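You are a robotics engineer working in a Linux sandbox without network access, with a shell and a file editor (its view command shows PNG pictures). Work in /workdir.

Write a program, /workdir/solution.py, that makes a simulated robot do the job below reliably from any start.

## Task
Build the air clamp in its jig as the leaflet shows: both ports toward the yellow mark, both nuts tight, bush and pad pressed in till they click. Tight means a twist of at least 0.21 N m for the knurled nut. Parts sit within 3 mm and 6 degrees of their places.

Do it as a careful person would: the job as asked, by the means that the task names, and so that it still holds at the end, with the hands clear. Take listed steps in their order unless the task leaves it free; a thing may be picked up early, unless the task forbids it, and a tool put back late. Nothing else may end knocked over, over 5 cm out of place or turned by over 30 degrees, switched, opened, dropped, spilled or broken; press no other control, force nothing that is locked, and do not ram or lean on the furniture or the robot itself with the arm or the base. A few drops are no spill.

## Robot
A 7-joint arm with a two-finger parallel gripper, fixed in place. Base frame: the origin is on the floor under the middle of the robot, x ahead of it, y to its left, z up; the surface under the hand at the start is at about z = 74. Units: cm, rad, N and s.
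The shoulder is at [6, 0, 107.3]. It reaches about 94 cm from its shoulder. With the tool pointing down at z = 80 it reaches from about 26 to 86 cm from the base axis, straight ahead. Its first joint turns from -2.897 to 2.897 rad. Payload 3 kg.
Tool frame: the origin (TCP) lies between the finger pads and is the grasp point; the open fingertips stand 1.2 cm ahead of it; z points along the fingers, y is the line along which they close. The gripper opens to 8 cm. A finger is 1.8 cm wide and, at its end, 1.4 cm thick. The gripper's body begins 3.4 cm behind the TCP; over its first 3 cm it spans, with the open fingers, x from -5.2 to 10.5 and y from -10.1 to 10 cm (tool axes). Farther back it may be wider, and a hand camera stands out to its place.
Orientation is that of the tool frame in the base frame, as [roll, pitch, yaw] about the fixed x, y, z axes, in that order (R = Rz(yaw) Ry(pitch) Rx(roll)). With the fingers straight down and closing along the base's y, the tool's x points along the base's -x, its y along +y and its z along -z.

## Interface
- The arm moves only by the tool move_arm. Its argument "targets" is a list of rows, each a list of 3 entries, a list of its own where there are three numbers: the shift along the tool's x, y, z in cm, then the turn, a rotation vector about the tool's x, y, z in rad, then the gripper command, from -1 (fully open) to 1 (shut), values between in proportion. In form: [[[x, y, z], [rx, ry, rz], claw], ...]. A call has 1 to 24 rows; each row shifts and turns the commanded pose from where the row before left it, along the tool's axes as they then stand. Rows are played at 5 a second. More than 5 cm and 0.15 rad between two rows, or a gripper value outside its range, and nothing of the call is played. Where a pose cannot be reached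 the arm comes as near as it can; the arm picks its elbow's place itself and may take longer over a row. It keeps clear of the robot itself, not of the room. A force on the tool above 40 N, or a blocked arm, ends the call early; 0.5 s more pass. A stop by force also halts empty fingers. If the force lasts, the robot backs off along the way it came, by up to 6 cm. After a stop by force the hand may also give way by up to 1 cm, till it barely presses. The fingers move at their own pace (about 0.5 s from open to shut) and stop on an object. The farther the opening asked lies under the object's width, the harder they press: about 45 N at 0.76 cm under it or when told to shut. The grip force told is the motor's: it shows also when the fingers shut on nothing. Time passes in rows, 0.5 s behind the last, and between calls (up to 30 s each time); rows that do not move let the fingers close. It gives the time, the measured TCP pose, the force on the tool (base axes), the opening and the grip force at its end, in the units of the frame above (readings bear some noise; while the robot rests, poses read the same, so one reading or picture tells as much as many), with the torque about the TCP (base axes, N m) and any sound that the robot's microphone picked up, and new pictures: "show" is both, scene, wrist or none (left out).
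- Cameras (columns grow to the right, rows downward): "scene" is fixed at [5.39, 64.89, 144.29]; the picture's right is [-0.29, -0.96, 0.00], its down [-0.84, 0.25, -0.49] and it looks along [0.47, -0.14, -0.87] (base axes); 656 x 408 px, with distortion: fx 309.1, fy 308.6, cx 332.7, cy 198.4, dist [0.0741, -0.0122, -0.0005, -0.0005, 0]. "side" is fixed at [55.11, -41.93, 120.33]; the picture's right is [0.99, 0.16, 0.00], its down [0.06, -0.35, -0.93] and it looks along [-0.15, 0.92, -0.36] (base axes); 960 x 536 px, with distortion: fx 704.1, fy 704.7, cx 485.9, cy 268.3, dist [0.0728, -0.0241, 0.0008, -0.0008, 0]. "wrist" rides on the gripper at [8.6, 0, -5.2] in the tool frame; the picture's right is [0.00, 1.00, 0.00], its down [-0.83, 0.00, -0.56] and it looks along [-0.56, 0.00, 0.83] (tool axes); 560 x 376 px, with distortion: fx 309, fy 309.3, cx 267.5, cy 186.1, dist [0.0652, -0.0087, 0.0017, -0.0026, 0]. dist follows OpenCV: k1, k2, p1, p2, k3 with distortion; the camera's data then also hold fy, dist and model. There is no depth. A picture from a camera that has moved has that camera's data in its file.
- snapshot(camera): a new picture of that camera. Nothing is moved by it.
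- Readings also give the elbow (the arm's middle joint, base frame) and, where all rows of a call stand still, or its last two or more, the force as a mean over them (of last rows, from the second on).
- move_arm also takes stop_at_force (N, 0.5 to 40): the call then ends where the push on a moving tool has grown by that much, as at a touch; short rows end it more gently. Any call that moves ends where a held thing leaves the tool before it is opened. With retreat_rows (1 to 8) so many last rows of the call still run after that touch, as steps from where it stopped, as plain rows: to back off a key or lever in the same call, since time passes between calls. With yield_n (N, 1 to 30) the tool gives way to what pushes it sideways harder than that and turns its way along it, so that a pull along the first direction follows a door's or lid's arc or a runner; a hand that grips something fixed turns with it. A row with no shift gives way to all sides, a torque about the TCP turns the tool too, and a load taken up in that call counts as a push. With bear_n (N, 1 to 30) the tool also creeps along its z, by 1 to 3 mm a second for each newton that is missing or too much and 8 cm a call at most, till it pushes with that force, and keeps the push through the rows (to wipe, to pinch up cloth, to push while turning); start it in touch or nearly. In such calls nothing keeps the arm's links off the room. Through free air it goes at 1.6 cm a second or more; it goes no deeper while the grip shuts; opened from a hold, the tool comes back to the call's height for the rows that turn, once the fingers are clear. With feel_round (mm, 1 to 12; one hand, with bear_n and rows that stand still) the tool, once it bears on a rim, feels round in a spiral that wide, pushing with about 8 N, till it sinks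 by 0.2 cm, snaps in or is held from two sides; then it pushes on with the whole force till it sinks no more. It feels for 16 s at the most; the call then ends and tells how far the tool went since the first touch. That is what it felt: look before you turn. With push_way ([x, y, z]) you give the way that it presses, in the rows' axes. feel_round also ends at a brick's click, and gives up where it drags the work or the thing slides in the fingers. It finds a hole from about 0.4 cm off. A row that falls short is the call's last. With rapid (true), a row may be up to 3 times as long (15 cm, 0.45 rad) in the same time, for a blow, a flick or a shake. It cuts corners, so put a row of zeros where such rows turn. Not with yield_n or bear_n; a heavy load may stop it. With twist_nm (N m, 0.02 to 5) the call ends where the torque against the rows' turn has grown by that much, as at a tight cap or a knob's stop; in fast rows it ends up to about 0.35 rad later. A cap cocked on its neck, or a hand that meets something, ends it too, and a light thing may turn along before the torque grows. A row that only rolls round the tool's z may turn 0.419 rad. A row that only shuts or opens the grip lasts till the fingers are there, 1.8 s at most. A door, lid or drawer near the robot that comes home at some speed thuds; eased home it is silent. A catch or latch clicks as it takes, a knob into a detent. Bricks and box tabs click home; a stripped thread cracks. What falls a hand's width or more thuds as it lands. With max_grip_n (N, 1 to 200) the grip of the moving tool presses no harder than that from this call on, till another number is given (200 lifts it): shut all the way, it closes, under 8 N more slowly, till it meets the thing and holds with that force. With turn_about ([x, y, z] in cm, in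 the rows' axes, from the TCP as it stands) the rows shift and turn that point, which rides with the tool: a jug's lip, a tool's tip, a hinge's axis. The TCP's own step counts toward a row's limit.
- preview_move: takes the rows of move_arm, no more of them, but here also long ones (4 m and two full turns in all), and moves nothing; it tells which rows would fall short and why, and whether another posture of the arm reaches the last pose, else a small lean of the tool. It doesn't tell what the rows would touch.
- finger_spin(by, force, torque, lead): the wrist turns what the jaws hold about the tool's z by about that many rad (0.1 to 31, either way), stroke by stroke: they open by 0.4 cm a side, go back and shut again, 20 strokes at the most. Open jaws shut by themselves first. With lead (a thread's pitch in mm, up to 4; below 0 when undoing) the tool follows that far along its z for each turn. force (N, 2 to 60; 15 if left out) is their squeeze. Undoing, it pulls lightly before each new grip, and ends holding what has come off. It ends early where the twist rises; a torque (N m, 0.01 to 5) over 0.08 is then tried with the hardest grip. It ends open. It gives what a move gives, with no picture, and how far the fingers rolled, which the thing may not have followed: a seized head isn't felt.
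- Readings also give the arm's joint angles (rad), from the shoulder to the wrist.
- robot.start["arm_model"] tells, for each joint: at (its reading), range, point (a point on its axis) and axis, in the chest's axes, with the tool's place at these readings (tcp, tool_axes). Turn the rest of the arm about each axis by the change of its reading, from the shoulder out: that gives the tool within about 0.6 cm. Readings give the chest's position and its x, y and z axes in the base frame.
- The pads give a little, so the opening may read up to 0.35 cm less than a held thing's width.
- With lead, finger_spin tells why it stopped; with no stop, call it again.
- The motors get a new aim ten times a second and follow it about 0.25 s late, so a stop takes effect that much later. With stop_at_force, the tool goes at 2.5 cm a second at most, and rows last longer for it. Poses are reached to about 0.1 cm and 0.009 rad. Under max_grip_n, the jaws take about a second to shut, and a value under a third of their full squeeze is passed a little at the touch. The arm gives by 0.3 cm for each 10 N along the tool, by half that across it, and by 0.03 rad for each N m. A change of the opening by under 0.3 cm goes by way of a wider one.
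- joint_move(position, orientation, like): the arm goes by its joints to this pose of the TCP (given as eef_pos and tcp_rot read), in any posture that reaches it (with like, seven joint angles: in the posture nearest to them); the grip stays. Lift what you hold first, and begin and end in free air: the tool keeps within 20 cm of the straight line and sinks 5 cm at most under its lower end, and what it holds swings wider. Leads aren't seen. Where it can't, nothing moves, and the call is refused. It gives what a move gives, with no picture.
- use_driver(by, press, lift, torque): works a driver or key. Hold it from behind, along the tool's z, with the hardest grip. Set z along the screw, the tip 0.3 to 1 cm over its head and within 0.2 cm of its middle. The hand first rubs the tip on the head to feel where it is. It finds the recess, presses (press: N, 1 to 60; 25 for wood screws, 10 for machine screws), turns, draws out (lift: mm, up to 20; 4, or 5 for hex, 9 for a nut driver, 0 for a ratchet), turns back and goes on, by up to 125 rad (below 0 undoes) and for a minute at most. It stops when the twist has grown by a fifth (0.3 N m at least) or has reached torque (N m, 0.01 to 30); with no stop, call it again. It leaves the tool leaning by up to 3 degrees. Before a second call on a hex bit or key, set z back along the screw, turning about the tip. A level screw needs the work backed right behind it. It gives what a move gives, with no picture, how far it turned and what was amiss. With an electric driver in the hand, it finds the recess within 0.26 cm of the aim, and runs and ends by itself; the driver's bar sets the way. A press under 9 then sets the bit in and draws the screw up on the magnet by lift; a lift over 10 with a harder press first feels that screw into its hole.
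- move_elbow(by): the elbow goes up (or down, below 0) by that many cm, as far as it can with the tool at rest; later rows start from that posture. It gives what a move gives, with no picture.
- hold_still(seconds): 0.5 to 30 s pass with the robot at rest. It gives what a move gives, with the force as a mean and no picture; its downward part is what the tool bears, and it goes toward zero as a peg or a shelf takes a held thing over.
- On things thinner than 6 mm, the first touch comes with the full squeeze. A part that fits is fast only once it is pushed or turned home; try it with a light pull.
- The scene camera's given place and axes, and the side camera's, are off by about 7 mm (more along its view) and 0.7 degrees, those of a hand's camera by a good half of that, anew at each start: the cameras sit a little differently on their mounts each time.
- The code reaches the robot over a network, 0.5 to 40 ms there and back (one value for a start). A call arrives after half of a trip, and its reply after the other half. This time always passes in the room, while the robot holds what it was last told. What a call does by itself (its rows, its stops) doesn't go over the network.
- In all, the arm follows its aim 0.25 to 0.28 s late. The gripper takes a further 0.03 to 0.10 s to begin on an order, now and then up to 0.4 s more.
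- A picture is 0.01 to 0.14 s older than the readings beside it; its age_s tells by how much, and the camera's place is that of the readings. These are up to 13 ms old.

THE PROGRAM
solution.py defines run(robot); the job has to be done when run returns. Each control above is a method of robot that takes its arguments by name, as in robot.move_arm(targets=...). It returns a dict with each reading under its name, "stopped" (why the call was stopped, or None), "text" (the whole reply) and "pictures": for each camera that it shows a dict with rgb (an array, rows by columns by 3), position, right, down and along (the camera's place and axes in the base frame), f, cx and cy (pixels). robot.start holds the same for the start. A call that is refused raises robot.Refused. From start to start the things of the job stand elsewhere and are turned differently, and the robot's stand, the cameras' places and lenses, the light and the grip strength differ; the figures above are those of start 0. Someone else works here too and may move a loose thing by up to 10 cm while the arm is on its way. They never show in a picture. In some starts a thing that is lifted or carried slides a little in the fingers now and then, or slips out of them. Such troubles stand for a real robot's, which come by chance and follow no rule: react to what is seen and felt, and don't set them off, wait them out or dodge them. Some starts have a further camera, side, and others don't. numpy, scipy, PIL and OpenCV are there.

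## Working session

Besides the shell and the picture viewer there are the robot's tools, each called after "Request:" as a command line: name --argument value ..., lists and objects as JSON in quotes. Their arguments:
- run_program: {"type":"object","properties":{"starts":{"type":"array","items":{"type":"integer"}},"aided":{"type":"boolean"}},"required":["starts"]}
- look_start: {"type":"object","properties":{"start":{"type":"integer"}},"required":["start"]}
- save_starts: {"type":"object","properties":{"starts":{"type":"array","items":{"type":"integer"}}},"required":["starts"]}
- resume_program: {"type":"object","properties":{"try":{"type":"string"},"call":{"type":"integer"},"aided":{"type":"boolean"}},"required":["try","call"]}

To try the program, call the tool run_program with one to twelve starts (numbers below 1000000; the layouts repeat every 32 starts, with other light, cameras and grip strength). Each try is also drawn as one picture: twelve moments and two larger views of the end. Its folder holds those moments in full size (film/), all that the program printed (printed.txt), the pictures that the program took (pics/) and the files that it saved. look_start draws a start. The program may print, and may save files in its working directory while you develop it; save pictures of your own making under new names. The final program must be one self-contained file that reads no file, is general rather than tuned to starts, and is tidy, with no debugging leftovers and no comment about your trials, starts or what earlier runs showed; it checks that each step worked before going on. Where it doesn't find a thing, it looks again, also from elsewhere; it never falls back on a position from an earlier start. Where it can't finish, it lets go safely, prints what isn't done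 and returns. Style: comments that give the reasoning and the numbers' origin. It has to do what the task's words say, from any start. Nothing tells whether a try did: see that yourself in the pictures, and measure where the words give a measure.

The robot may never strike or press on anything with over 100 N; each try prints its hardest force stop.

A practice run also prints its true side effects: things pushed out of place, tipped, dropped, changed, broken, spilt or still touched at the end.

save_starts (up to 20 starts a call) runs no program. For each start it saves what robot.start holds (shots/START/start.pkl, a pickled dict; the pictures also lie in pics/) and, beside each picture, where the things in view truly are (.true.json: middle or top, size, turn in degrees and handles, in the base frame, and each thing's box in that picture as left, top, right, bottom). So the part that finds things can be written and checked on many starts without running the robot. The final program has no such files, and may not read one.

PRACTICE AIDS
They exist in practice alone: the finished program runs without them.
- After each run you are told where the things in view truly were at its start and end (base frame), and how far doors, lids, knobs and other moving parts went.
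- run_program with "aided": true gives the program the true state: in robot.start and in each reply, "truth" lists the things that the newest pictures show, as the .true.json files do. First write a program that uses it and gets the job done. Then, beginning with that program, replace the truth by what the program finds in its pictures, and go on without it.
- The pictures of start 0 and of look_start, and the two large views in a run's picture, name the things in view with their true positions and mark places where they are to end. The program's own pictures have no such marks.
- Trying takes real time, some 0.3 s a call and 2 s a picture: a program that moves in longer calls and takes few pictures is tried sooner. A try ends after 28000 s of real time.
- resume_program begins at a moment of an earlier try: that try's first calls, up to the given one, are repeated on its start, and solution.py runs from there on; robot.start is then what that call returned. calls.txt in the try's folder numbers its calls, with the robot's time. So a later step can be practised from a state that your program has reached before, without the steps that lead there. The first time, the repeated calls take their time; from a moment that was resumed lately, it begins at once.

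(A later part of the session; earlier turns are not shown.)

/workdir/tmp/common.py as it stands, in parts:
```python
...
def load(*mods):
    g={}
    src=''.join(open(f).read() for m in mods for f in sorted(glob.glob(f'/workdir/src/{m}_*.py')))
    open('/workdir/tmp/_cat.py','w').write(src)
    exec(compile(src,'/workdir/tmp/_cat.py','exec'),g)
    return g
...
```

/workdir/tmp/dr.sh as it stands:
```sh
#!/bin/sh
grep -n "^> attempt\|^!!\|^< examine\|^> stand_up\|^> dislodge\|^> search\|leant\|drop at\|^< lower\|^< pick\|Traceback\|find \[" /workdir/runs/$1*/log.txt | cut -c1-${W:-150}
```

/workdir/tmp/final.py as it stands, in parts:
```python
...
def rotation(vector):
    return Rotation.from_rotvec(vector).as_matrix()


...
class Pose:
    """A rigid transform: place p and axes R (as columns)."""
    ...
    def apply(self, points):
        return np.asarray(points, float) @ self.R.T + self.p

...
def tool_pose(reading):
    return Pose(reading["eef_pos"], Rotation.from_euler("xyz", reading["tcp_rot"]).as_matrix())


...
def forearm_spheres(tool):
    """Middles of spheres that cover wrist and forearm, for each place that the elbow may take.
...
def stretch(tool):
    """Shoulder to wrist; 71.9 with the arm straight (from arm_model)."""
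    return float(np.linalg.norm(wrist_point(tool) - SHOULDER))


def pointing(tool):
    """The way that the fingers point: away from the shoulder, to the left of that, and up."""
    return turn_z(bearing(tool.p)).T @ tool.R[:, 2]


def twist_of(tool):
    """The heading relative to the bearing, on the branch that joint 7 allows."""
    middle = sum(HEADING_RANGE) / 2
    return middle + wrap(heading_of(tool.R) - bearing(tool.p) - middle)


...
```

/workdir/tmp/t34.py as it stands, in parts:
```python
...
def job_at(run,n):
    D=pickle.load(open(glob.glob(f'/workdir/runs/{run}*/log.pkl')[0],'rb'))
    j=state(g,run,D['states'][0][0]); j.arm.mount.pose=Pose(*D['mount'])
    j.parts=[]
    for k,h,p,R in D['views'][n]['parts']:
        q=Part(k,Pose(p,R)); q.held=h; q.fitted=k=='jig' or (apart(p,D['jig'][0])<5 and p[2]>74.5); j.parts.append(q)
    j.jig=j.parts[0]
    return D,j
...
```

Request:
run_program --starts '[75,34,40,44,49,65]'

```text
start 75: the program ran to its end; ended at 642 s after 198 calls; force stops 0; side effects: none; picture: runs/032_start75/film.png
truly, at the start (base frame, cm): rear end block middle [27.4, 76.3, 80.6], turned 136.0 degrees; buffer ring middle [2.8, 59.8, 74.4], turned 61.0 degrees; cylinder barrel middle [4.4, 79.4, 78.0], turned 128.0 degrees; piston rod middle [12.1, 42.6, 80.3], turned 42.0 degrees; stroke spacer middle [10.6, 54.7, 75.0], turned -133.0 degrees; buffer ring middle [43.9, 51.8, 74.4], turned 40.0 degrees; front end block middle [62.5, 47.7, 75.3], turned 130.0 degrees; flat washer middle [36.9, 61.5, 76.0], turned -31.0 degrees; flat washer middle [40.7, 59.2, 76.0], turned -31.0 degrees; rod bush middle [16.9, 70.0, 75.1], turned -132.0 degrees; pressure pad middle [21.1, 48.7, 75.0], turned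 -30.0 degrees; knurled nut middle [26.0, 33.4, 74.9], turned 108.0 degrees; knurled nut middle [22.6, 41.4, 74.9], turned -58.0 degrees
truly, at the end (base frame, cm): rear end block middle [28.1, 55.6, 81.6], turned -45.0 degrees; buffer ring middle [24.3, 54.9, 75.8], turned 6.0 degrees; cylinder barrel middle [4.4, 79.4, 78.0], turned 128.0 degrees; piston rod middle [12.1, 42.6, 80.3], turned 42.0 degrees; stroke spacer middle [10.6, 54.7, 75.0], turned -133.0 degrees; buffer ring middle [43.9, 51.8, 74.4], turned 40.0 degrees; front end block middle [62.5, 47.7, 75.3], turned 130.0 degrees; flat washer middle [36.9, 61.5, 76.0], turned -31.0 degrees; flat washer middle [40.7, 59.2, 76.0], turned -31.0 degrees; rod bush middle [16.9, 70.0, 75.1], turned -132.0 degrees; pressure pad middle [21.1, 48.7, 75.0], turned -30.0 degrees; knurled nut middle [26.0, 33.4, 74.9], turned 108.0 degrees; knurled nut middle [22.6, 41.4, 74.9], turned -58.0 degrees; washer holder middle [38.8, 60.3, 75.2], turned -31.0 degrees; leaflet middle [48.7, 78.4, 87.3], turned -44.0 degrees
ring: dropped on purpose.
Stopped: a fallen part does not stay upright. Not done: ring.

start 34: the program ran to its end; ended at 627 s after 201 calls; force stops 0; side effects: none; picture: runs/032_start34/film.png
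truly, at the start (base frame, cm): rear end block middle [40.9, 68.0, 80.6], turned -42.0 degrees; buffer ring middle [51.8, 25.8, 74.4], turned -60.0 degrees; cylinder barrel middle [51.5, 59.4, 78.0], turned -4.0 degrees; piston rod middle [34.6, 36.5, 80.3], turned 99.0 degrees; stroke spacer middle [50.4, 33.1, 75.0], turned 48.0 degrees; buffer ring middle [27.9, 47.1, 74.4], turned -91.0 degrees; front end block middle [66.9, 11.7, 75.3], turned -143.0 degrees; flat washer middle [63.6, 50.6, 76.0], turned -45.0 degrees; flat washer middle [66.7, 47.5, 76.0], turned -45.0 degrees; rod bush middle [37.9, 53.6, 75.1], turned -79.0 degrees; pressure pad middle [73.2, 24.1, 75.0], turned 25.0 degrees; knurled nut middle [75.2, 34.1, 74.9], turned 78.0 degrees; knurled nut middle [63.2, 25.4, 74.9], turned 92.0 degrees
truly, at the end (base frame, cm): rear end block middle [56.3, 41.5, 81.6], turned -45.0 degrees; buffer ring middle [51.8, 25.8, 74.4], turned -60.0 degrees; cylinder barrel middle [51.5, 59.4, 78.0], turned -4.0 degrees; piston rod middle [34.5, 36.5, 80.3], turned 98.0 degrees; stroke spacer middle [50.4, 33.1, 75.0], turned 48.0 degrees; buffer ring middle [55.5, 44.4, 77.8], turned 78.0 degrees; front end block middle [66.9, 11.7, 75.3], turned -143.0 degrees; flat washer middle [63.6, 50.6, 76.0], turned -45.0 degrees; flat washer middle [66.7, 47.5, 76.0], turned -45.0 degrees; rod bush middle [37.9, 53.6, 75.1], turned -79.0 degrees; pressure pad middle [73.2, 24.1, 75.0], turned 25.0 degrees; knurled nut middle [75.2, 34.1, 74.9], turned 78.0 degrees; knurled nut middle [63.2, 25.4, 74.9], turned 92.0 degrees; washer holder middle [65.2, 49.1, 75.2], turned -45.0 degrees; leaflet middle [72.3, 70.4, 87.3], turned -42.0 degrees
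ring: dropped on purpose.
Stopped: a fallen part does not stay upright. Not done: ring.

start 40: the program ran to its end; ended at 233 s after 92 calls; force stops 0; side effects: none; picture: runs/032_start40/film.png
truly, at the start (base frame, cm): rear end block middle [44.0, 59.4, 80.6], turned -140.0 degrees; buffer ring middle [28.8, 39.4, 74.4], turned 76.0 degrees; cylinder barrel middle [32.9, 53.1, 78.0], turned -71.0 degrees; piston rod middle [31.3, 68.0, 80.3], turned -87.0 degrees; stroke spacer middle [56.7, 15.6, 75.0], turned -80.0 degrees; buffer ring middle [34.8, 35.6, 74.4], turned -15.0 degrees; front end block middle [64.6, 28.6, 75.3], turned 44.0 degrees; flat washer middle [63.7, 44.3, 76.0], turned -70.0 degrees; flat washer middle [65.2, 40.1, 76.0], turned -70.0 degrees; rod bush middle [23.7, 45.8, 75.1], turned 162.0 degrees; pressure pad middle [36.0, 44.4, 75.0], turned -174.0 degrees; knurled nut middle [53.7, 24.4, 74.9], turned 118.0 degrees; knurled nut middle [40.8, 25.0, 74.9], turned -154.0 degrees; washer holder middle [64.4, 42.2, 75.2], turned -70.0 degrees
truly, at the end (base frame, cm): rear end block middle [49.3, 41.4, 81.6], turned -45.0 degrees; buffer ring middle [49.9, 42.0, 78.0], turned 90.0 degrees; cylinder barrel middle [32.9, 53.1, 78.0], turned -71.0 degrees; piston rod middle [31.3, 68.0, 80.3], turned -87.0 degrees; stroke spacer middle [56.7, 15.6, 75.0], turned -80.0 degrees; buffer ring middle [56.5, 49.8, 74.4], turned -90.0 degrees; front end block middle [64.6, 28.6, 75.3], turned 44.0 degrees; flat washer middle [63.7, 44.3, 76.0], turned -70.0 degrees; flat washer middle [65.2, 40.1, 76.0], turned -70.0 degrees; rod bush middle [23.7, 45.8, 75.1], turned 162.0 degrees; pressure pad middle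 [36.0, 44.4, 75.0], turned -174.0 degrees; knurled nut middle [53.7, 24.4, 74.9], turned 118.0 degrees; knurled nut middle [40.8, 25.0, 74.9], turned -154.0 degrees; washer holder middle [64.4, 42.2, 75.2], turned -70.0 degrees; leaflet middle [76.5, 51.6, 87.3], turned -44.0 degrees
ring: dropped on purpose.

start 44: the program ran to its end; ended at 498 s after 162 calls; force stops 0; side effects: none; picture: runs/032_start44/film.png
truly, at the start (base frame, cm): rear end block middle [29.2, 43.0, 80.6], turned 90.0 degrees; buffer ring middle [45.2, 66.1, 74.4], turned -59.0 degrees; cylinder barrel middle [40.9, 47.1, 78.0], turned 150.0 degrees; piston rod middle [49.0, 30.2, 80.3], turned -173.0 degrees; stroke spacer middle [51.2, 51.2, 75.0], turned 84.0 degrees; buffer ring middle [44.4, 53.5, 74.4], turned 8.0 degrees; front end block middle [74.2, 28.8, 75.3], turned -130.0 degrees; flat washer middle [57.9, 55.9, 76.0], turned -5.0 degrees; flat washer middle [62.2, 55.5, 76.0], turned -5.0 degrees; rod bush middle [60.9, 26.7, 75.1], turned 85.0 degrees; pressure pad middle [51.7, 23.9, 75.0], turned 86.0 degrees; knurled nut middle [46.1, 42.6, 74.9], turned -20.0 degrees; knurled nut middle [66.1, 32.8, 74.9], turned -8.0 degrees
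truly, at the end (base frame, cm): rear end block middle [56.3, 41.5, 81.6], turned -45.0 degrees; buffer ring middle [45.2, 66.1, 74.4], turned -59.0 degrees; cylinder barrel middle [42.4, 48.9, 78.0], turned 152.0 degrees; piston rod middle [32.4, 56.2, 80.3], turned -146.0 degrees; stroke spacer middle [66.2, 15.3, 75.0], turned 7.0 degrees; buffer ring middle [44.4, 53.5, 74.4], turned 8.0 degrees; front end block middle [74.2, 28.8, 75.3], turned -130.0 degrees; flat washer middle [57.9, 55.9, 76.0], turned -5.0 degrees; flat washer middle [62.2, 55.5, 76.0], turned -5.0 degrees; rod bush middle [60.9, 26.7, 75.1], turned 85.0 degrees; pressure pad middle [51.7, 23.9, 75.0], turned 86.0 degrees; knurled nut middle [46.1, 42.6, 74.9], turned -20.0 degrees; knurled nut middle [66.1, 32.8, 74.9], turned -8.0 degrees; washer holder middle [60.1, 55.7, 75.2], turned -5.0 degrees; leaflet middle [77.8, 63.0, 87.3], turned -50.0 degrees
ring: the arm touched something on its way to the ring.
ring: the arm touched something on its way to the ring.
ring: the arm touched something on its way to the ring.
ring: the arm touched something on its way to the ring.
ring: the arm touched something on its way to the ring.
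ring: the arm touched something on its way to the ring.
ring: the arm touched something on its way to the ring.
Stopped: it went wrong too often. Not done: ring.

start 49: the program ran to its end; ended at 294 s after 108 calls; force stops 0; side effects: none; picture: runs/032_start49/film.png
truly, at the start (base frame, cm): rear end block middle [35.7, 56.5, 80.6], turned 62.0 degrees; buffer ring middle [48.1, 18.6, 74.4], turned -132.0 degrees; cylinder barrel middle [26.5, 60.1, 78.0], turned -134.0 degrees; piston rod middle [16.0, 57.4, 80.3], turned 178.0 degrees; stroke spacer middle [54.6, 32.8, 75.0], turned 45.0 degrees; buffer ring middle [33.0, 67.0, 74.4], turned 22.0 degrees; front end block middle [57.9, 26.1, 75.3], turned -131.0 degrees; flat washer middle [52.8, 47.5, 76.0], turned -64.0 degrees; flat washer middle [54.8, 43.6, 76.0], turned -64.0 degrees; rod bush middle [33.5, 34.0, 75.1], turned 114.0 degrees; pressure pad middle [26.3, 45.0, 75.0], turned 10.0 degrees; knurled nut middle [28.8, 26.9, 74.9], turned 47.0 degrees; knurled nut middle [53.7, 13.0, 74.9], turned -155.0 degrees; washer holder middle [53.8, 45.6, 75.2], turned -64.0 degrees
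truly, at the end (base frame, cm): rear end block middle [42.2, 41.4, 81.6], turned -45.0 degrees; buffer ring middle [42.8, 42.0, 78.0], turned 110.0 degrees; cylinder barrel middle [26.5, 60.1, 78.0], turned -134.0 degrees; piston rod middle [16.0, 57.4, 80.3], turned 178.0 degrees; stroke spacer middle [54.6, 32.8, 75.0], turned 45.0 degrees; buffer ring middle [33.0, 67.0, 74.4], turned 22.0 degrees; front end block middle [57.9, 26.1, 75.3], turned -131.0 degrees; flat washer middle [52.8, 47.5, 76.0], turned -64.0 degrees; flat washer middle [54.8, 43.6, 76.0], turned -64.0 degrees; rod bush middle [33.5, 34.0, 75.1], turned 114.0 degrees; pressure pad middle [26.3, 45.0, 75.0], turned 10.0 degrees; knurled nut middle [28.8, 26.9, 74.9], turned 47.0 degrees; knurled nut middle [53.7, 13.0, 74.9], turned -155.0 degrees; washer holder middle [53.8, 45.6, 75.2], turned -64.0 degrees; leaflet middle [62.6, 61.9, 87.3], turned -35.0 degrees
ring: dropped on purpose.

start 65: the program ran to its end; ended at 235 s after 94 calls; force stops 0; side effects: none; picture: runs/032_start65/film.png
truly, at the start (base frame, cm): rear end block middle [39.3, 56.8, 80.6], turned 148.0 degrees; buffer ring middle [38.5, 40.8, 74.4], turned 61.0 degrees; cylinder barrel middle [54.6, 54.9, 78.0], turned -102.0 degrees; piston rod middle [23.9, 49.4, 80.3], turned -35.0 degrees; stroke spacer middle [30.7, 35.0, 75.0], turned -144.0 degrees; buffer ring middle [50.0, 13.0, 74.4], turned -154.0 degrees; front end block middle [75.7, 31.4, 75.3], turned -66.0 degrees; flat washer middle [65.5, 43.6, 76.0], turned -43.0 degrees; flat washer middle [68.7, 40.6, 76.0], turned -43.0 degrees; rod bush middle [43.1, 27.9, 75.1], turned -107.0 degrees; pressure pad middle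 [38.4, 31.9, 75.0], turned 140.0 degrees; knurled nut middle [70.0, 23.6, 74.9], turned -53.0 degrees; knurled nut middle [74.5, 11.7, 74.9], turned -99.0 degrees; washer holder middle [67.1, 42.1, 75.2], turned -43.0 degrees
truly, at the end (base frame, cm): rear end block middle [56.4, 34.4, 81.6], turned -45.0 degrees; buffer ring middle [57.0, 35.0, 78.0], turned -153.0 degrees; cylinder barrel middle [54.6, 54.9, 78.0], turned -102.0 degrees; piston rod middle [23.9, 49.4, 80.3], turned -35.0 degrees; stroke spacer middle [30.7, 35.0, 75.0], turned -144.0 degrees; buffer ring middle [60.7, 43.7, 74.4], turned -39.0 degrees; front end block middle [75.7, 31.4, 75.3], turned -66.0 degrees; flat washer middle [65.5, 43.6, 76.0], turned -43.0 degrees; flat washer middle [68.7, 40.6, 76.0], turned -43.0 degrees; rod bush middle [43.1, 27.9, 75.1], turned -107.0 degrees; pressure pad middle [38.4, 31.9, 75.0], turned 140.0 degrees; knurled nut middle [70.0, 23.6, 74.9], turned -53.0 degrees; knurled nut middle [74.5, 11.7, 74.9], turned -99.0 degrees; washer holder middle [67.1, 42.1, 75.2], turned -43.0 degrees; leaflet middle [87.2, 47.7, 87.3], turned -46.0 degrees
ring: stopped on the way: stopped in row 1: the held thing left the tool; the commanded pose is now the measured one.
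```

```bash
cd /workdir; for s in 75 34 44 49; do echo == $s; W=140 tmp/dr.sh 032_start$s | grep -v "find \[" | tail -n +5; done
```

```text
== 75
58:> attempt ring @31
72:< pick held (-20.75 -15.76 77.01 | yaw 46.7 tilt 0.0 -0.1) 
92:> search 
109:< examine ('ring', '(-3.03 -4.14 75.49 | yaw 43.7 tilt 2.5 -18.2)', 'tilt 0.33 az -2.22') v29
111:> stand_up ring 
112:> dislodge ring 
120:> search 
141:< examine ('ring', '(-3.06 -3.95 75.54 | yaw -124.1 tilt 3.5 -18.0)', 'tilt 0.33 az -2.17') v35
143:> stand_up ring 
144:> dislodge ring 
152:> search 
173:< examine ('ring', '(-2.94 -3.96 75.50 | yaw -82.7 tilt 5.8 -16.1)', 'tilt 0.30 az -2.01') v41
175:> stand_up ring 
176:> dislodge ring 
184:> search 
203:< examine ('ring', '(-2.36 -3.94 75.51 | yaw -77.2 tilt 9.2 -15.7)', 'tilt 0.32 az -1.83') v47
205:> stand_up ring 
206:> dislodge ring 
216:> search 
237:< examine ('ring', '(-2.38 -3.99 75.49 | yaw 45.3 tilt 12.0 -12.0)', 'tilt 0.30 az -1.57') v53
239:> stand_up ring 
240:> dislodge ring 
248:> search 
265:< examine ('ring', '(-2.39 -3.97 75.49 | yaw -33.6 tilt 10.9 -13.3)', 'tilt 0.30 az -1.67') v59
267:> stand_up ring 
268:> dislodge ring 
275:> search 
295:< examine ('ring', '(-2.28 -3.91 75.50 | yaw -55.6 tilt 14.6 -9.4)', 'tilt 0.31 az -1.36') v65
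297:!! recover a fallen part does not stay upright
298:!! attempt a fallen part does not stay upright
== 34
55:> attempt ring @29
70:< pick held (-24.09 -17.04 76.89 | yaw 45.5 tilt 0.0 -0.0) 
91:> search 
111:< examine ('ring', '(-2.46 0.38 77.34 | yaw 106.9 tilt -11.8 4.7)', 'tilt 0.22 az 1.98') v29
113:> stand_up ring 
114:> dislodge ring 
121:> search 
141:< examine ('ring', '(-2.46 0.39 77.39 | yaw -50.6 tilt -12.0 4.0)', 'tilt 0.22 az 2.03') v35
143:> stand_up ring 
144:> dislodge ring 
151:> search 
171:< examine ('ring', '(-2.62 0.97 77.30 | yaw 110.6 tilt -9.5 4.4)', 'tilt 0.18 az 1.93') v41
173:> stand_up ring 
174:> dislodge ring 
182:> search 
199:< examine ('ring', '(-2.64 0.72 77.35 | yaw 59.7 tilt -9.9 5.2)', 'tilt 0.20 az 1.87') v47
201:> stand_up ring 
202:> dislodge ring 
210:> search 
227:< examine ('ring', '(-2.58 0.61 77.39 | yaw 172.2 tilt -10.9 5.8)', 'tilt 0.22 az 1.87') v53
229:> stand_up ring 
230:> dislodge ring 
246:> search 
266:< examine ('ring', '(-2.49 1.25 77.32 | yaw 121.6 tilt -10.2 6.7)', 'tilt 0.22 az 1.77') v59
268:> stand_up ring 
269:> dislodge ring 
277:> search 
294:< examine ('ring', '(-2.62 0.58 77.40 | yaw 103.8 tilt -10.4 5.5)', 'tilt 0.21 az 1.87') v65
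296:!! recover a fallen part does not stay upright
297:!! attempt a fallen part does not stay upright
== 44
63:< pick held (-20.89 -19.42 76.93 | yaw 134.7 tilt 0.1 -0.4) 
81:< lower held (-0.05 0.02 75.00 | yaw 0.1 tilt -0.0 -0.2) True
87:> attempt ring @46
102:< pick held (2.87 -14.06 77.01 | yaw 43.5 tilt -0.0 -0.1) 
111:< lower held (-27.31 -7.40 74.02 | yaw 70.0 tilt -0.0 -0.2) True
124:   #65 t187 move_arm 21 {'stop_at_force': 6.0, 'show': 'wrist'} -> -25.28 8.86 80.07  F[-0.  0. -1.]  op 3.96 the wrist leant on somethi
125:!! pick the arm touched something on its way to the ring
128:   #66 t188 move_arm 3  -> -25.29 8.86 80.08  F[ 0.  1. -0.]  op 3.96 the wrist leant on something, up to 7 N | hardest press of base, t
129:> search 
130:   #67 t190 move_arm 10  -> -25.00 8.90 103.83  F[ 0.  0. -0.]  op 3.96 the wrist leant on something, up to 6 N | hardest press of base,
147:   #78 t222 move_arm 20 {'stop_at_force': 6.0, 'show': 'wrist'} -> -25.39 8.78 79.99  F[ 0.  0. -1.]  op 3.96 the wrist leant on somethi
148:!! pick the arm touched something on its way to the ring
151:   #79 t223 move_arm 3  -> -25.39 8.79 80.00  F[ 0.  0. -1.]  op 3.96 the wrist leant on something, up to 7 N | hardest press of base, t
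152:> search 
153:   #80 t226 move_arm 10  -> -25.33 8.97 103.93  F[ 0. -1. -0.]  op 3.96 the wrist leant on something, up to 7 N | hardest press of base,
170:< examine ('barrel', '(-14.98 -7.07 74.01 | yaw 43.8 tilt 0.0 0.0)', 'tilt 0.00 az 0.00') v37
181:   #99 t304 move_arm 21 {'stop_at_force': 6.0, 'show': 'wrist'} -> -25.13 8.76 79.87  F[0. 0. 0.]  op 3.97 the wrist leant on something,
182:!! pick the arm touched something on its way to the ring
185:   #100 t305 move_arm 3  -> -25.14 8.76 79.88  F[-1. -0. -0.]  op 3.97 the wrist leant on something, up to 7 N | hardest press of base, 
186:> search 
187:   #101 t308 move_arm 10  -> -24.98 8.73 103.64  F[0. 0. 0.]  op 3.97 the wrist leant on something, up to 6 N | hardest press of base, t
204:   #112 t340 move_arm 20 {'stop_at_force': 6.0, 'show': 'wrist'} -> -25.03 8.73 79.88  F[-1.  0. -1.]  op 3.97 the wrist leant on someth
205:!! pick the arm touched something on its way to the ring
208:   #113 t341 move_arm 3  -> -25.02 8.73 79.89  F[-0.  1.  1.]  op 3.97 the wrist leant on something, up to 10 N | hardest press of base,
209:> search 
210:   #114 t344 move_arm 10  -> -25.15 8.93 103.68  F[ 1. -0. -1.]  op 3.97 the wrist leant on something, up to 7 N | hardest press of base
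227:   #125 t376 move_arm 20 {'stop_at_force': 6.0, 'show': 'wrist'} -> -25.04 8.96 79.80  F[ 1. -0. -1.]  op 3.97 the wrist leant on someth
228:!! pick the arm touched something on its way to the ring
231:   #126 t377 move_arm 3  -> -25.04 8.96 79.81  F[-1. -0. -0.]  op 3.97 the wrist leant on something, up to 7 N | hardest press of base, 
232:> search 
233:   #127 t380 move_arm 10  -> -24.59 9.00 103.92  F[-1. -1.  0.]  op 3.97 the wrist leant on something, up to 7 N | hardest press of base
250:< examine ('barrel', '(-15.09 -6.07 74.01 | yaw 44.5 tilt 0.0 0.0)', 'tilt 0.00 az 0.00') v52
261:   #146 t457 move_arm 21 {'stop_at_force': 6.0, 'show': 'wrist'} -> -25.18 8.82 79.75  F[-0. -0.  0.]  op 3.94 the wrist leant on someth
262:!! pick the arm touched something on its way to the ring
265:   #147 t458 move_arm 3  -> -25.17 8.81 79.76  F[-0.  0.  1.]  op 3.94 the wrist leant on something, up to 10 N | hardest press of base,
266:> search 
267:   #148 t461 move_arm 10  -> -25.09 8.61 104.01  F[0. 0. 1.]  op 3.94 the wrist leant on something, up to 6 N | hardest press of base, t
284:   #159 t493 move_arm 20 {'stop_at_force': 6.0, 'show': 'wrist'} -> -25.12 8.86 79.68  F[ 0. -1.  1.]  op 3.94 the wrist leant on someth
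285:!! pick the arm touched something on its way to the ring
286:!! attempt it went wrong too often
289:   #160 t494 move_arm 3  -> -25.11 8.85 79.68  F[ 0. -0. -1.]  op 3.94 the wrist leant on something, up to 9 N | hardest press of base, 
290:   #161 t496 move_arm 3  -> -25.10 8.88 79.55  F[-0.  0.  0.]  op 4.77 the wrist leant on something, up to 6 N | hardest press of base, 
291:   #162 t498 move_arm 10  -> -25.06 8.81 103.77  F[ 0. -0. -0.]  op 4.77 the wrist leant on something, up to 5 N | hardest press of base
== 49
57:> attempt ring @30
72:< pick held (20.33 -12.84 77.00 | yaw 44.3 tilt 0.0 0.0) 
97:> search 
114:< examine ('ring', '(3.54 -5.34 75.01 | yaw 45.1 tilt 0.0 0.0)', 'tilt 0.00 az 0.00') v30
116:> stand_up ring 
132:< pick held (3.54 -5.40 77.97 | yaw 45.9 tilt 0.0 0.0) 
144:< lower held (15.84 -15.47 74.01 | yaw -165.7 tilt 0.1 -0.2) True
158:< examine ('ring', '(15.83 -15.52 74.01 | yaw 45.1 tilt 0.0 0.0)', 'tilt 0.00 az 0.00') v37
173:< pick held (15.74 -15.45 77.05 | yaw 45.8 tilt 0.0 -0.0) 
190:< lower held (0.04 0.08 77.60 | yaw 30.8 tilt 0.1 0.1) True
```

```bash
cd /workdir; sed -n 17,130p runs/032_start44/log.txt | cut -c1-260
```

```text
      find 12 -> 12
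> attempt room @14
> make_room spacer 
< make_room  
> restage spacer 
> pick spacer 
   #15 t60 move_arm 2  -> 5.82 7.49 94.12  F[ 0.  0. -0.]  op 8.00  aim[0.   0.01 0.01]
   #16 t62 move_arm 10  -> -10.39 2.33 94.01  F[-0.  0. -0.]  op 3.63  aim[-0.07  0.07 -0.  ]
   elbow [29.49, 10.02, 127.55] -> [26.43, 13.2, 129.02] [0.194, 0.691, 0.721, 1.628, -0.166, 0.988, -1.567] -> [0.429, 0.6, 0.422, 1.63, 0.077, 0.979, -1.71]
   #17 t64 move_elbow 0 {'by': 20.0} -> -10.43 2.34 93.94  F[ 0. -0.  0.] h-3.04 Mz0.01 op 3.63 out of reach, approached as far as the arm can: row 1 aim[-0.03  0.06  0.07]
   #18 t66 move_arm 10 {'show': 'wrist'} -> -10.33 2.31 83.41  F[ 0. -0. -1.]  op 3.63  aim[-0.13  0.09 -0.09]
      fit v13/1 spacer (-10.43 2.35 74.01 | yaw 45.4 tilt 0.0 0.0) d[ 0.01 -0.07  0.  ] sup 0.99/0.81 
   #19 t71 move_arm 21 {'stop_at_force': 6.0, 'show': 'wrist'} -> -10.24 2.32 76.19  F[0. 1. 1.]  op 3.63  aim[-0.16  0.03  0.13]
      fit v14/2 spacer (-10.45 2.36 74.01 | yaw 45.4 tilt 0.0 0.0) d[-0.01  0.01  0.  ] sup 0.89/0.76 
   #20 t72 move_arm 3  -> -10.48 2.36 76.30  F[-1. -0. -0.]  op 3.63  aim[-0.05  0.02  0.11]
   #21 t74 move_arm 3  -> -10.48 2.36 76.29  F[-0. -0.  1.]  op 2.30  aim[-0.05  0.02  0.12]
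   #22 t76 move_arm 7 {'show': 'wrist'} -> -10.59 2.32 79.37  F[0. 0. 0.]  op 2.30  aim[0.06 0.07 0.04]
      fit v15/1 spacer (-10.55 2.29 77.16 | yaw 45.4 tilt -0.9 0.2) d[-0.01  0.03 -0.07] sup 0.91/0.77 hand [0.69 0.02 2.1 ]
      fit v15/1 spacer (-10.67 2.28 77.09 | yaw 45.4 tilt 0.0 0.0) d[-0.11  0.03  0.03] sup 0.73/0.77 hand [0.59 0.02 2.21]
< pick held (-10.55 2.29 77.16 | yaw 45.4 tilt -0.9 0.2) 
> set_down 
   #23 t77 move_arm 2  -> -10.50 2.42 81.36  F[0. 0. 0.]  op 2.30  aim[-0.03 -0.04  0.05]
   #24 t80 move_arm 14  -> 25.43 -12.62 81.46  F[-0. -0.  1.]  op 2.30  aim[-0.08  0.19 -0.05]
   #25 t81 move_arm 5 {'show': 'wrist'} -> 25.37 -12.56 78.13  F[-1. -1. -0.]  op 2.30  aim[-0.02  0.13  0.09]
      fit v16/1 spacer (25.34 -12.51 75.91 | yaw -31.1 tilt -0.1 -0.3) d[-0.06 -0.    0.03] sup 0.83/0.77 hand [0.62 0.02 2.13]
      fit v16/1 spacer (25.35 -12.55 75.92 | yaw -31.1 tilt -0.1 -0.0) d[-0.02 -0.    0.01] sup 0.80/0.77 hand [0.66 0.02 2.11]
> lower 73.61 4.00 
   #26 t84 move_arm 14 {'stop_at_force': 4.0} -> 25.47 -12.44 76.29  F[ 0. -1. -0.]  op 2.30 stopped in row 11: the force on the tool changed by as much as was asked; the commanded pose now lies on the row's line, as far along as the tool got 
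< lower held (25.45 -12.43 74.08 | yaw -31.1 tilt -0.1 -0.0) True
> let_go 0.50 
   #27 t85 move_arm 2  -> 25.47 -12.44 76.29  F[ 0. -0.  0.]  op 3.42  aim[-0.1  -0.08  0.  ]
   #28 t89 move_arm 17 {'stop_at_force': 10.0, 'show': 'wrist'} -> 25.34 -12.34 81.26  F[-0. -0. -0.]  op 3.42  aim[ 0.03 -0.18  0.03]
> attempt rear @28
> make_room rear block 0.25 
< make_room  
> pick rear block 
   #29 t99 move_arm 6  -> 25.31 -12.27 92.47  F[-1.  0.  1.]  op 3.42  aim[ 0.06 -0.25  0.14]
   #30 t104 move_arm 20  -> -24.24 -16.37 92.47  F[0. 0. 0.]  op 2.41  aim[ 0.2  -0.04  0.14]
   #31 t105 move_arm 4 {'show': 'wrist'} -> -24.22 -16.38 92.45  F[ 0. -0. -0.]  op 2.41  aim[ 0.18 -0.03  0.16]
      fit v17/1 rear block (-20.91 -19.54 74.01 | yaw 135.0 tilt 0.0 0.0) d[ 0.   -0.03  0.  ] sup 0.77/1.00 
   #32 t110 move_arm 20 {'stop_at_force': 6.0, 'show': 'wrist'} -> -23.96 -16.46 85.66  F[-0.  0. -0.]  op 2.41  aim[-0.06  0.03 -0.05]
      fit v18/2 rear block (-20.92 -19.53 74.01 | yaw 135.0 tilt 0.0 0.0) d[0.   0.01 0.  ] sup 0.76/0.88 
   #33 t111 move_arm 3  -> -23.94 -16.48 85.67  F[-0. -2. -0.]  op 0.76  aim[-0.08  0.05 -0.06]
   #34 t113 move_arm 7 {'show': 'wrist'} -> -23.96 -16.38 88.62  F[ 0.  0. -3.]  op 0.76  aim[-0.06 -0.05 -0.01]
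      fit v19/1 rear block (-20.89 -19.41 76.94 | yaw 134.5 tilt 0.4 -0.2) d[-0.    0.07  0.  ] sup 0.79/0.83 hand [ 0.04  4.39 11.66]
      fit v19/1 rear block (-20.89 -19.42 76.93 | yaw 134.7 tilt 0.1 -0.4) d[-0.01  0.08  0.01] sup 0.80/0.83 hand [ 0.03  4.39 11.66]
< pick held (-20.89 -19.42 76.93 | yaw 134.7 tilt 0.1 -0.4) 
> line_up 75.71 
   #35 t115 move_arm 5  -> -23.95 -16.45 96.40  F[-0. -0. -4.]  op 0.76  aim[-0.08  0.02 -0.03]
   #36 t120 move_arm 23  -> 4.31 -0.01 96.41  F[ 0.  1. -4.]  op 0.76  aim[ 0.09  0.01 -0.04]
   #37 t122 move_arm 7 {'show': 'wrist'} -> 4.33 -0.02 90.31  F[ 1.  0. -3.]  op 0.75  aim[0.06 0.03 0.06]
      fit v20/1 rear block (-0.03 -0.07 78.64 | yaw 0.1 tilt -0.3 -0.1) d[ 0.04 -0.04  0.01] sup 0.86/0.83 hand [ 0.07  4.36 11.67]
      fit v20/1 rear block (-0.04 -0.07 78.63 | yaw 0.1 tilt -0.2 -0.1) d[ 0.04 -0.03  0.01] sup 0.87/0.83 hand [ 0.07  4.36 11.68]
   #38 t125 move_arm 12 {'stop_at_force': 6.0, 'show': 'wrist'} -> 4.37 0.21 87.80  F[-0. -0. -4.]  op 0.75  aim[ 0.04 -0.16 -0.13]
      fit v21/1 rear block (-0.02 0.15 76.17 | yaw 0.1 tilt -0.1 -0.1) d[ 0.02 -0.01 -0.03] sup 0.83/0.83 hand [ 0.09  4.35 11.65]
      fit v21/1 rear block (-0.04 0.17 76.14 | yaw 0.1 tilt -0.0 -0.2) d[ 0.  0. -0.] sup 0.83/0.83 hand [ 0.07  4.36 11.68]
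   #39 t126 move_arm 3  -> 4.48 0.09 87.77  F[-0. -0. -4.]  op 0.75  aim[-0.04 -0.16 -0.1 ]
   #40 t127 move_arm 3  -> 4.48 -0.00 87.74  F[-0. -1. -5.]  op 0.75  aim[-0.09 -0.1  -0.07]
   #41 t128 move_arm 3  -> 4.48 -0.01 87.74  F[-0.  0. -5.]  op 0.75  aim[-0.14 -0.06 -0.07]
   #42 t129 move_arm 3  -> 4.38 -0.01 87.70  F[ 0.  0. -4.]  op 0.75  aim[-0.09 -0.03 -0.03]
   #43 t131 move_arm 3  -> 4.39 0.11 87.65  F[ 0.  0. -4.]  op 0.75  aim[-0.08 -0.11  0.02]
< line_up held (-0.02 0.07 75.99 | yaw 0.1 tilt -0.0 -0.2) 
> lower 74.61 6.00 
   #44 t133 move_arm 10 {'stop_at_force': 6.0} -> 4.36 0.06 86.66  F[ 0. -1. -3.]  op 0.76 stopped in row 10: the force on the tool changed by as much as was asked; the commanded pose now lies on the row's line, as far along as the tool got 
< lower held (-0.05 0.02 75.00 | yaw 0.1 tilt -0.0 -0.2) True
> let_go 0.30 
   #45 t134 move_arm 2  -> 4.36 0.06 86.67  F[-0.  1. -1.]  op 1.35  aim[-0.05 -0.06 -0.01]
   #46 t138 move_arm 17 {'stop_at_force': 10.0, 'show': 'wrist'} -> 4.40 0.07 91.62  F[-0.  0. -1.]  op 1.35  aim[-0.09 -0.07  0.04]
> confirm rear block 
      fit v22/1 rear block (-0.06 -0.00 75.02 | yaw -0.1 tilt 0.0 0.0) d[-0.04  0.04  0.01] sup 0.77/0.93 
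> attempt ring @46
> make_room ring 0.25 
> restage piston 
> pick piston 
   #47 t142 move_arm 2  -> 4.42 0.06 92.04  F[-0. -0. -0.]  op 1.35  aim[-0.11 -0.07 -0.03]
   #48 t144 move_arm 8  -> 3.01 -13.86 91.96  F[-0.  0.  0.]  op 2.77  aim[-0.19 -0.16  0.05]
   #49 t145 move_arm 4 {'show': 'wrist'} -> 3.01 -13.85 91.94  F[1. 1. 0.]  op 2.77  aim[-0.18 -0.17  0.07]
      fit v23/1 piston (2.87 -14.05 74.01 | yaw 43.5 tilt 0.0 0.0) d[ 0.01 -0.05  0.  ] sup 0.82/1.00 
   #50 t150 move_arm 20 {'stop_at_force': 6.0, 'show': 'wrist'} -> 2.77 -14.13 84.93  F[-0.  1.  1.]  op 2.77  aim[0.1  0.09 0.08]
      fit v24/2 piston (2.85 -14.03 74.01 | yaw 43.5 tilt 0.0 0.0) d[-0.    0.02  0.  ] sup 0.89/0.88 
   #51 t151 move_arm 3  -> 2.79 -14.06 84.94  F[ 0. -0.  0.]  op 2.77  aim[0.14 0.08 0.12]
   #52 t153 move_arm 3  -> 2.79 -14.06 84.94  F[ 0.  0. -0.]  op 1.17  aim[0.14 0.08 0.12]
   #53 t154 move_arm 7 {'show': 'wrist'} -> 2.84 -14.06 87.94  F[-0. -0. -2.]  op 1.17  aim[0.09 0.09 0.12]
      fit v25/1 piston (2.82 -14.01 76.93 | yaw 43.5 tilt 0.5 -0.7) d[-0.07  0.03  0.08] sup 0.88/0.78 hand [-0.05  0.01 11.01]
      fit v25/1 piston (2.87 -14.06 77.01 | yaw 43.5 tilt -0.0 -0.1) d[-0.01  0.04 -0.  ] sup 0.86/0.77 hand [ 0.02  0.02 10.93]
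< pick held (2.87 -14.06 77.01 | yaw 43.5 tilt -0.0 -0.1) 
> set_down 
   #54 t156 move_arm 5  -> 2.84 -13.98 95.91  F[-0. -0. -1.]  op 1.17  aim[0.09 0.   0.15]
   #55 t159 move_arm 12  -> -27.36 -7.68 95.87  F[ 1.  0. -2.]  op 1.17  aim[0.09 0.28 0.19]
   #56 t162 move_arm 9 {'show': 'wrist'} -> -27.37 -7.43 86.88  F[ 0. -0. -1.]  op 1.17  aim[0.1  0.03 0.06]
      fit v26/1 piston (-27.42 -7.38 75.79 | yaw 70.0 tilt 0.7 -0.5) d[-0.1  -0.01  0.16] sup 0.86/0.78 hand [-0.08  0.01 11.09]
      fit v26/1 piston (-27.32 -7.42 75.95 | yaw 70.0 tilt -0.1 -0.1) d[ 0. -0. -0.] sup 0.86/0.77 hand [ 0.02  0.01 10.93]
> lower 73.61 4.00 
   #57 t164 move_arm 14 {'stop_at_force': 4.0} -> -27.34 -7.42 84.95  F[ 0.  1. -0.]  op 1.17 stopped in row 12: the force on the tool changed by as much as was asked; the commanded pose now lies on the row's line, as far along as the tool got 
< lower held (-27.31 -7.40 74.02 | yaw 70.0 tilt -0.0 -0.2) True
> let_go 0.50 
   #58 t165 move_arm 2  -> -27.25 -7.55 84.96  F[-0.  0. -0.]  op 2.15  aim[-0.09  0.13 -0.01]
   #59 t169 move_arm 17 {'stop_at_force': 10.0, 'show': 'wrist'} -> -27.39 -7.48 89.96  F[ 1.  0. -0.]  op 2.15  aim[ 0.04  0.07 -0.01]
< make_room  
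> pick ring 
   #60 t173 move_arm 4  -> -27.39 -7.55 96.02  F[ 0.  2. -0.]  op 2.15  aim[ 0.05  0.13 -0.07]
   #61 t179 move_arm 24  -> -25.41 7.82 96.13  F[-1. -1.  0.]  op 3.96  aim[ 0.18  0.15 -0.18]
   #62 t180 move_arm 2  -> -25.17 8.31 96.14  F[ 0. -0.  1.]  op 3.96  aim[ 0.05  0.17 -0.19]
   elbow [32.58, 11.54, 121.82] -> [28.7, 14.46, 125.67] [0.192, 0.929, 0.876, 1.723, -1.072, 0.08, -2.932] -> [0.365, 0.768, 0.724, 1.834, -0.19, -0.049, -3.618]
   #63 t181 move_elbow 0 {'by': 20.0} -> -25.14 8.31 96.12  F[-1.  0. -1.] h-0.94 Mz0.00 op 3.96 out of reach, approached as far as the arm can: row 1 aim[ 0.03  0.17 -0.17]
   #64 t184 move_arm 12 {'show': 'wrist'} -> -25.14 8.48 82.66  F[ 1.  0. -1.]  op 3.96  aim[ 0.03  0.   -0.06]
      fit v27/1 ring (-25.27 8.68 74.01 | yaw 45.9 tilt 0.0 0.0) d[-0.02 -0.05  0.  ] sup 0.94/1.00 
   #65 t187 move_arm 21 {'stop_at_force': 6.0, 'show': 'wrist'} -> -25.28 8.86 80.07  F[-0.  0. -1.]  op 3.96 the wrist leant on something, up to 51 N | hardest press of base, trunk or arm so far: 47 N | stops so far: 1 | stopped in row 10: the arm was blocked
!! pick the arm touched something on its way to the ring
> recover 
> empty_hand 
   #66 t188 move_arm 3  -> -25.29 8.86 80.08  F[ 0.  1. -0.]  op 3.96 the wrist leant on something, up to 7 N | hardest press of base, trunk or arm so far: 47 N | stops so far: 1 aim[ 0.01 -0.   -0.01]
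> search 
   #67 t190 move_arm 10  -> -25.00 8.90 103.83  F[ 0.  0. -0.]  op 3.96 the wrist leant on something, up to 6 N | hardest press of base, trunk or arm so far: 47 N | stops so far: 1 aim[-0.28 -0.04  0.18]
```

View /workdir/runs/032_start44/film.png

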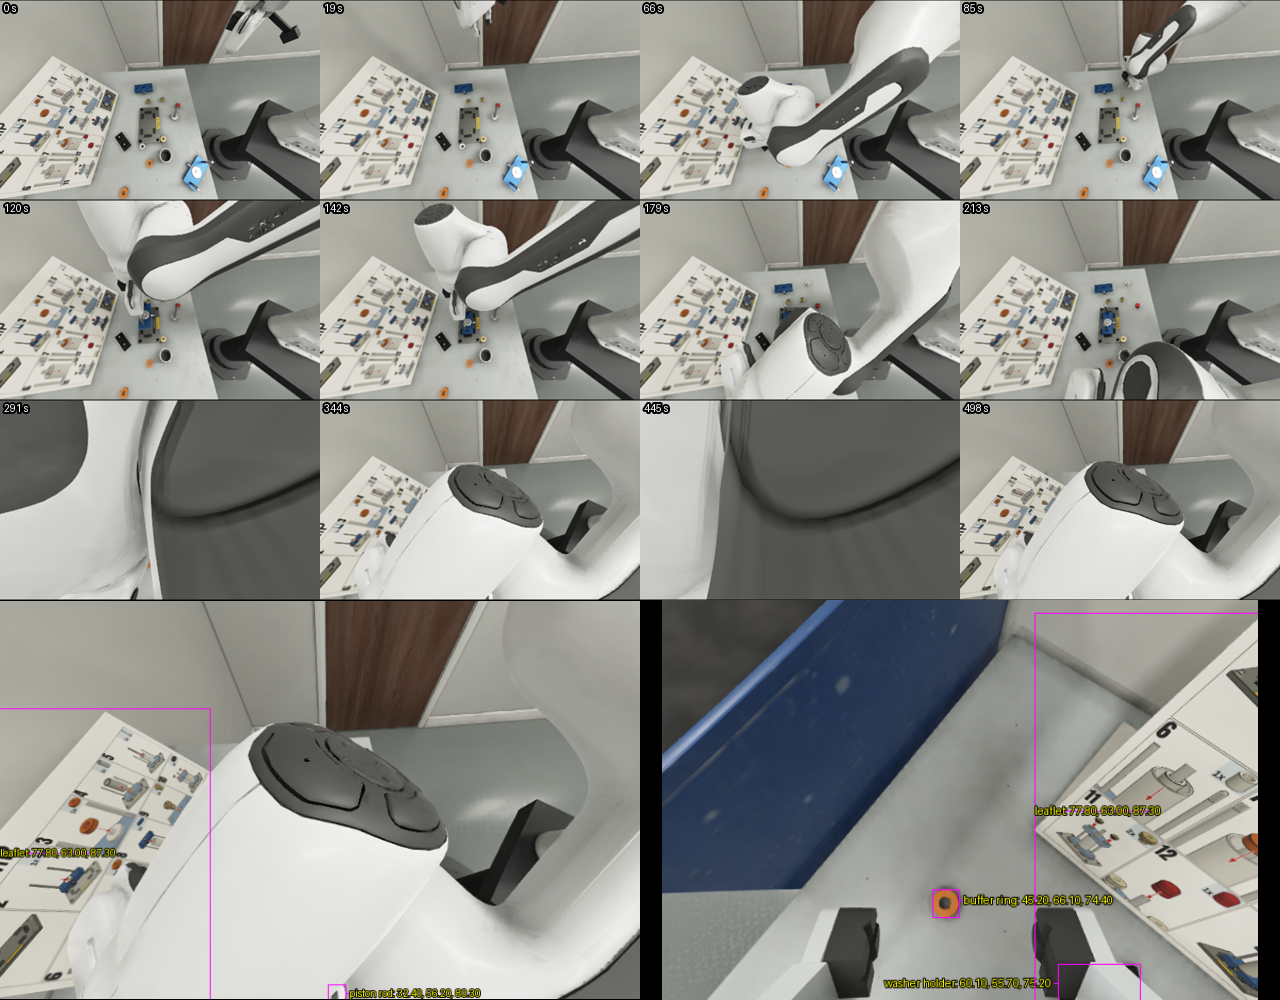

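```bash
cd /workdir/tmp; grep -l arm_model *.py; cat > t45.py <<'E'
from t34 import *
D,j=job_at('032_start44',27)
r=D['views'][27]['reading']
st=pickle.load(open(glob.glob('/workdir/shots/*/start.pkl')[0],'rb'))
M=st['arm_model']; print(M)
print(r['joint angles'], r['elbow'], r['eef_pos'], r['chest position'] if 'chest position' in r else None)
tool=tool_pose(r)
print('pointing',pointing(tool),'twist',twist_of(tool),'stretch',stretch(tool))
print(forearm_spheres(tool).round(1))
for p in j.parts: print(p.kind,p.pose.p,p.top)
E
python3 t45.py
```

```text
_cat.py
e1.py
final.py
k1.py
w1.py
x4.py
{'at': [1.37881, -0.16685, 0.02199, 2.33176, 0.00436, 0.97669, 1.39783], 'range': [[-2.86234, 2.86234], [-1.72788, 1.72788], [-2.86234, 2.86234], [0.10472, 3.03687], [-2.86234, 2.86234], [-0.57596, 3.12414], [-3.64774, 2.07694]], 'point': [[6.0, 0.0, 0.0], [6.0, 0.0, 0.0], [5.0, -5.15, 31.16], [6.37, 2.87, 32.53], [12.6, 38.77, 17.87], [12.6, 38.77, 17.87], [14.12, 47.44, 7.18]], 'axis': [[0.0, 0.0, 1.0], [-0.9816, 0.1908, 0.0], [-0.0317, -0.1631, 0.9861], [-0.9855, 0.1695, -0.0036], [0.1425, 0.8163, -0.5597], [-0.9851, 0.1719, 0.0], [0.0001, 0.0001, -1.0]], 'slides': [False, False, False, False, False, False, False], 'tcp': [14.12, 47.44, -2.82], 'tool_axes': [[-1.0, -0.0002, -0.0001], [-0.0002, 1.0, 0.0001], [0.0001, 0.0001, -1.0]]}
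[0.475, 1.054, 0.536, 1.67, -0.641, -0.201, -3.285] [31.81, 17.9, 116.6] [45.13, 65.84, 82.66] [0.01, 0.0, 107.31]
pointing [ 0.7   0.28 -0.66] twist 3.5233356699595673 stretch 59.0257427529251
[[ 42.7  50.4  96.3]
 [ 38.4  55.9 101.7]
 [ 36.7  55.2 100.6]
 [ 36.   54.7 100. ]
 [ 35.4  54.3  99.3]
 [ 35.   53.8  98.7]
 [ 45.5  57.9 105.2]
 [ 42.6  58.4 105.3]
 [ 41.2  58.4 105.1]
 [ 39.9  58.4 104.8]
 [ 38.7  58.3 104.4]
 [ 43.1  48.3 110.5]
 [ 39.7  49.4 111.3]
 [ 37.2  50.3 111.6]
 [ 34.6  51.1 111.4]
 [ 32.   51.8 110.7]
 [ 37.5  37.7 114. ]
 [ 34.   38.9 115.2]
 [ 30.7  40.4 115.8]
 [ 27.1  41.9 115.5]
 [ 23.5  43.3 114.3]]
jig [56.93 42.08 74.01] 75.7086262311824
holder [60.07 55.7  74.01] 76.30862623118239
ring [45.2  66.13 74.01] 74.80862623118239
nut [66.11 32.77 74.01] 75.80862623118239
bush [60.84 26.72 74.01] 76.30862623118239
spacer [66.15 15.3  74.01] 76.00862623118239
ring [44.37 53.57 74.01] 74.80862623118239
rear block [56.89 42.12 75.02] 88.22316130134847
nut [46.04 42.56 74.01] 75.80862623118239
piston [32.37 56.13 74.01] 86.60862623118238
pad [51.66 23.86 74.01] 76.00862623118239
front block [74.85 28.24 74.01] 76.58862623118239
barrel [40.91 47.07 74.01] 82.00862623118239
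washer [62.26 55.51 75.81] 76.2086262311824
washer [57.87 55.9  75.81] 76.2086262311824
```

```bash
cd /workdir/tmp; cat >> t45.py <<'E'
def fk(q):
    T=Pose(); out=[]
    for k in range(7):
        p=np.array(M['point'][k]); a=np.array(M['axis'][k]); out.append((T.apply(p)+[0,0,107.3],T.R@a))
        R=rotation(a*(q[k]-M['at'][k])); T=T@Pose(p-R@p,R)
    return out,T.apply(M['tcp'])+[0,0,107.3]
o,t=fk(r['joint angles'])
for x in o: print(x)
print(t)
E
python3 t45.py | tail -8; grep -n "elbow \[" ../runs/032_start44/log.txt | cut -c1-250
```

```text
(array([  6. ,   0. , 107.3]), array([0., 0., 1.]))
(array([  6. ,   0. , 107.3]), array([-0.46,  0.89,  0.  ]))
(array([ 30.43,  12.56, 122.91]), array([0.77, 0.4 , 0.49]))
(array([ 31.62,  17.92, 116.75]), array([-0.62,  0.65,  0.44]))
(array([40.66, 44.97, 89.75]), array([ 0.07,  0.61, -0.79]))
(array([40.66, 44.97, 89.75]), array([-0.96,  0.25,  0.11]))
(array([44.03, 58.4 , 89.3 ]), array([ 0.12,  0.74, -0.66]))
[45.2  65.84 82.73]
25:   elbow [29.49, 10.02, 127.55] -> [26.43, 13.2, 129.02] [0.194, 0.691, 0.721, 1.628, -0.166, 0.988, -1.567] -> [0.429, 0.6, 0.422, 1.63, 0.077, 0.979, -1.71]
120:   elbow [32.58, 11.54, 121.82] -> [28.7, 14.46, 125.67] [0.192, 0.929, 0.876, 1.723, -1.072, 0.08, -2.932] -> [0.365, 0.768, 0.724, 1.834, -0.19, -0.049, -3.618]
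143:   elbow [31.62, 11.64, 123.66] -> [28.4, 13.66, 126.41] [0.209, 0.862, 0.859, 1.756, -0.902, 0.066, -3.044] -> [0.335, 0.747, 0.747, 1.831, -0.279, -0.017, -3.531]
177:   elbow [29.6, 14.99, 124.18] -> [29.6, 14.99, 124.18] [0.372, 0.82, 0.698, 1.806, -0.356, -0.065, -3.487] -> [0.372, 0.82, 0.696, 1.806, -0.356, -0.065, -3.485]
200:   elbow [32.01, 11.66, 123.66] -> [28.65, 13.69, 126.25] [0.192, 0.869, 0.876, 1.759, -0.897, 0.073, -3.063] -> [0.321, 0.75, 0.763, 1.834, -0.258, -0.012, -3.559]
223:   elbow [31.58, 11.69, 123.64] -> [28.89, 13.6, 126.28] [0.199, 0.873, 0.876, 1.749, -0.86, 0.08, -3.101] -> [0.326, 0.754, 0.763, 1.82, -0.236, -0.002, -3.585]
257:   elbow [29.61, 14.5, 124.15] -> [29.76, 14.66, 124.48] [0.354, 0.82, 0.707, 1.819, -0.393, -0.068, -3.464] -> [0.361, 0.813, 0.707, 1.826, -0.312, -0.072, -3.534]
280:   elbow [31.57, 12.1, 123.57] -> [28.59, 13.82, 126.29] [0.211, 0.869, 0.864, 1.751, -0.859, 0.073, -3.1] -> [0.335, 0.756, 0.756, 1.82, -0.257, -0.005, -3.566]
```

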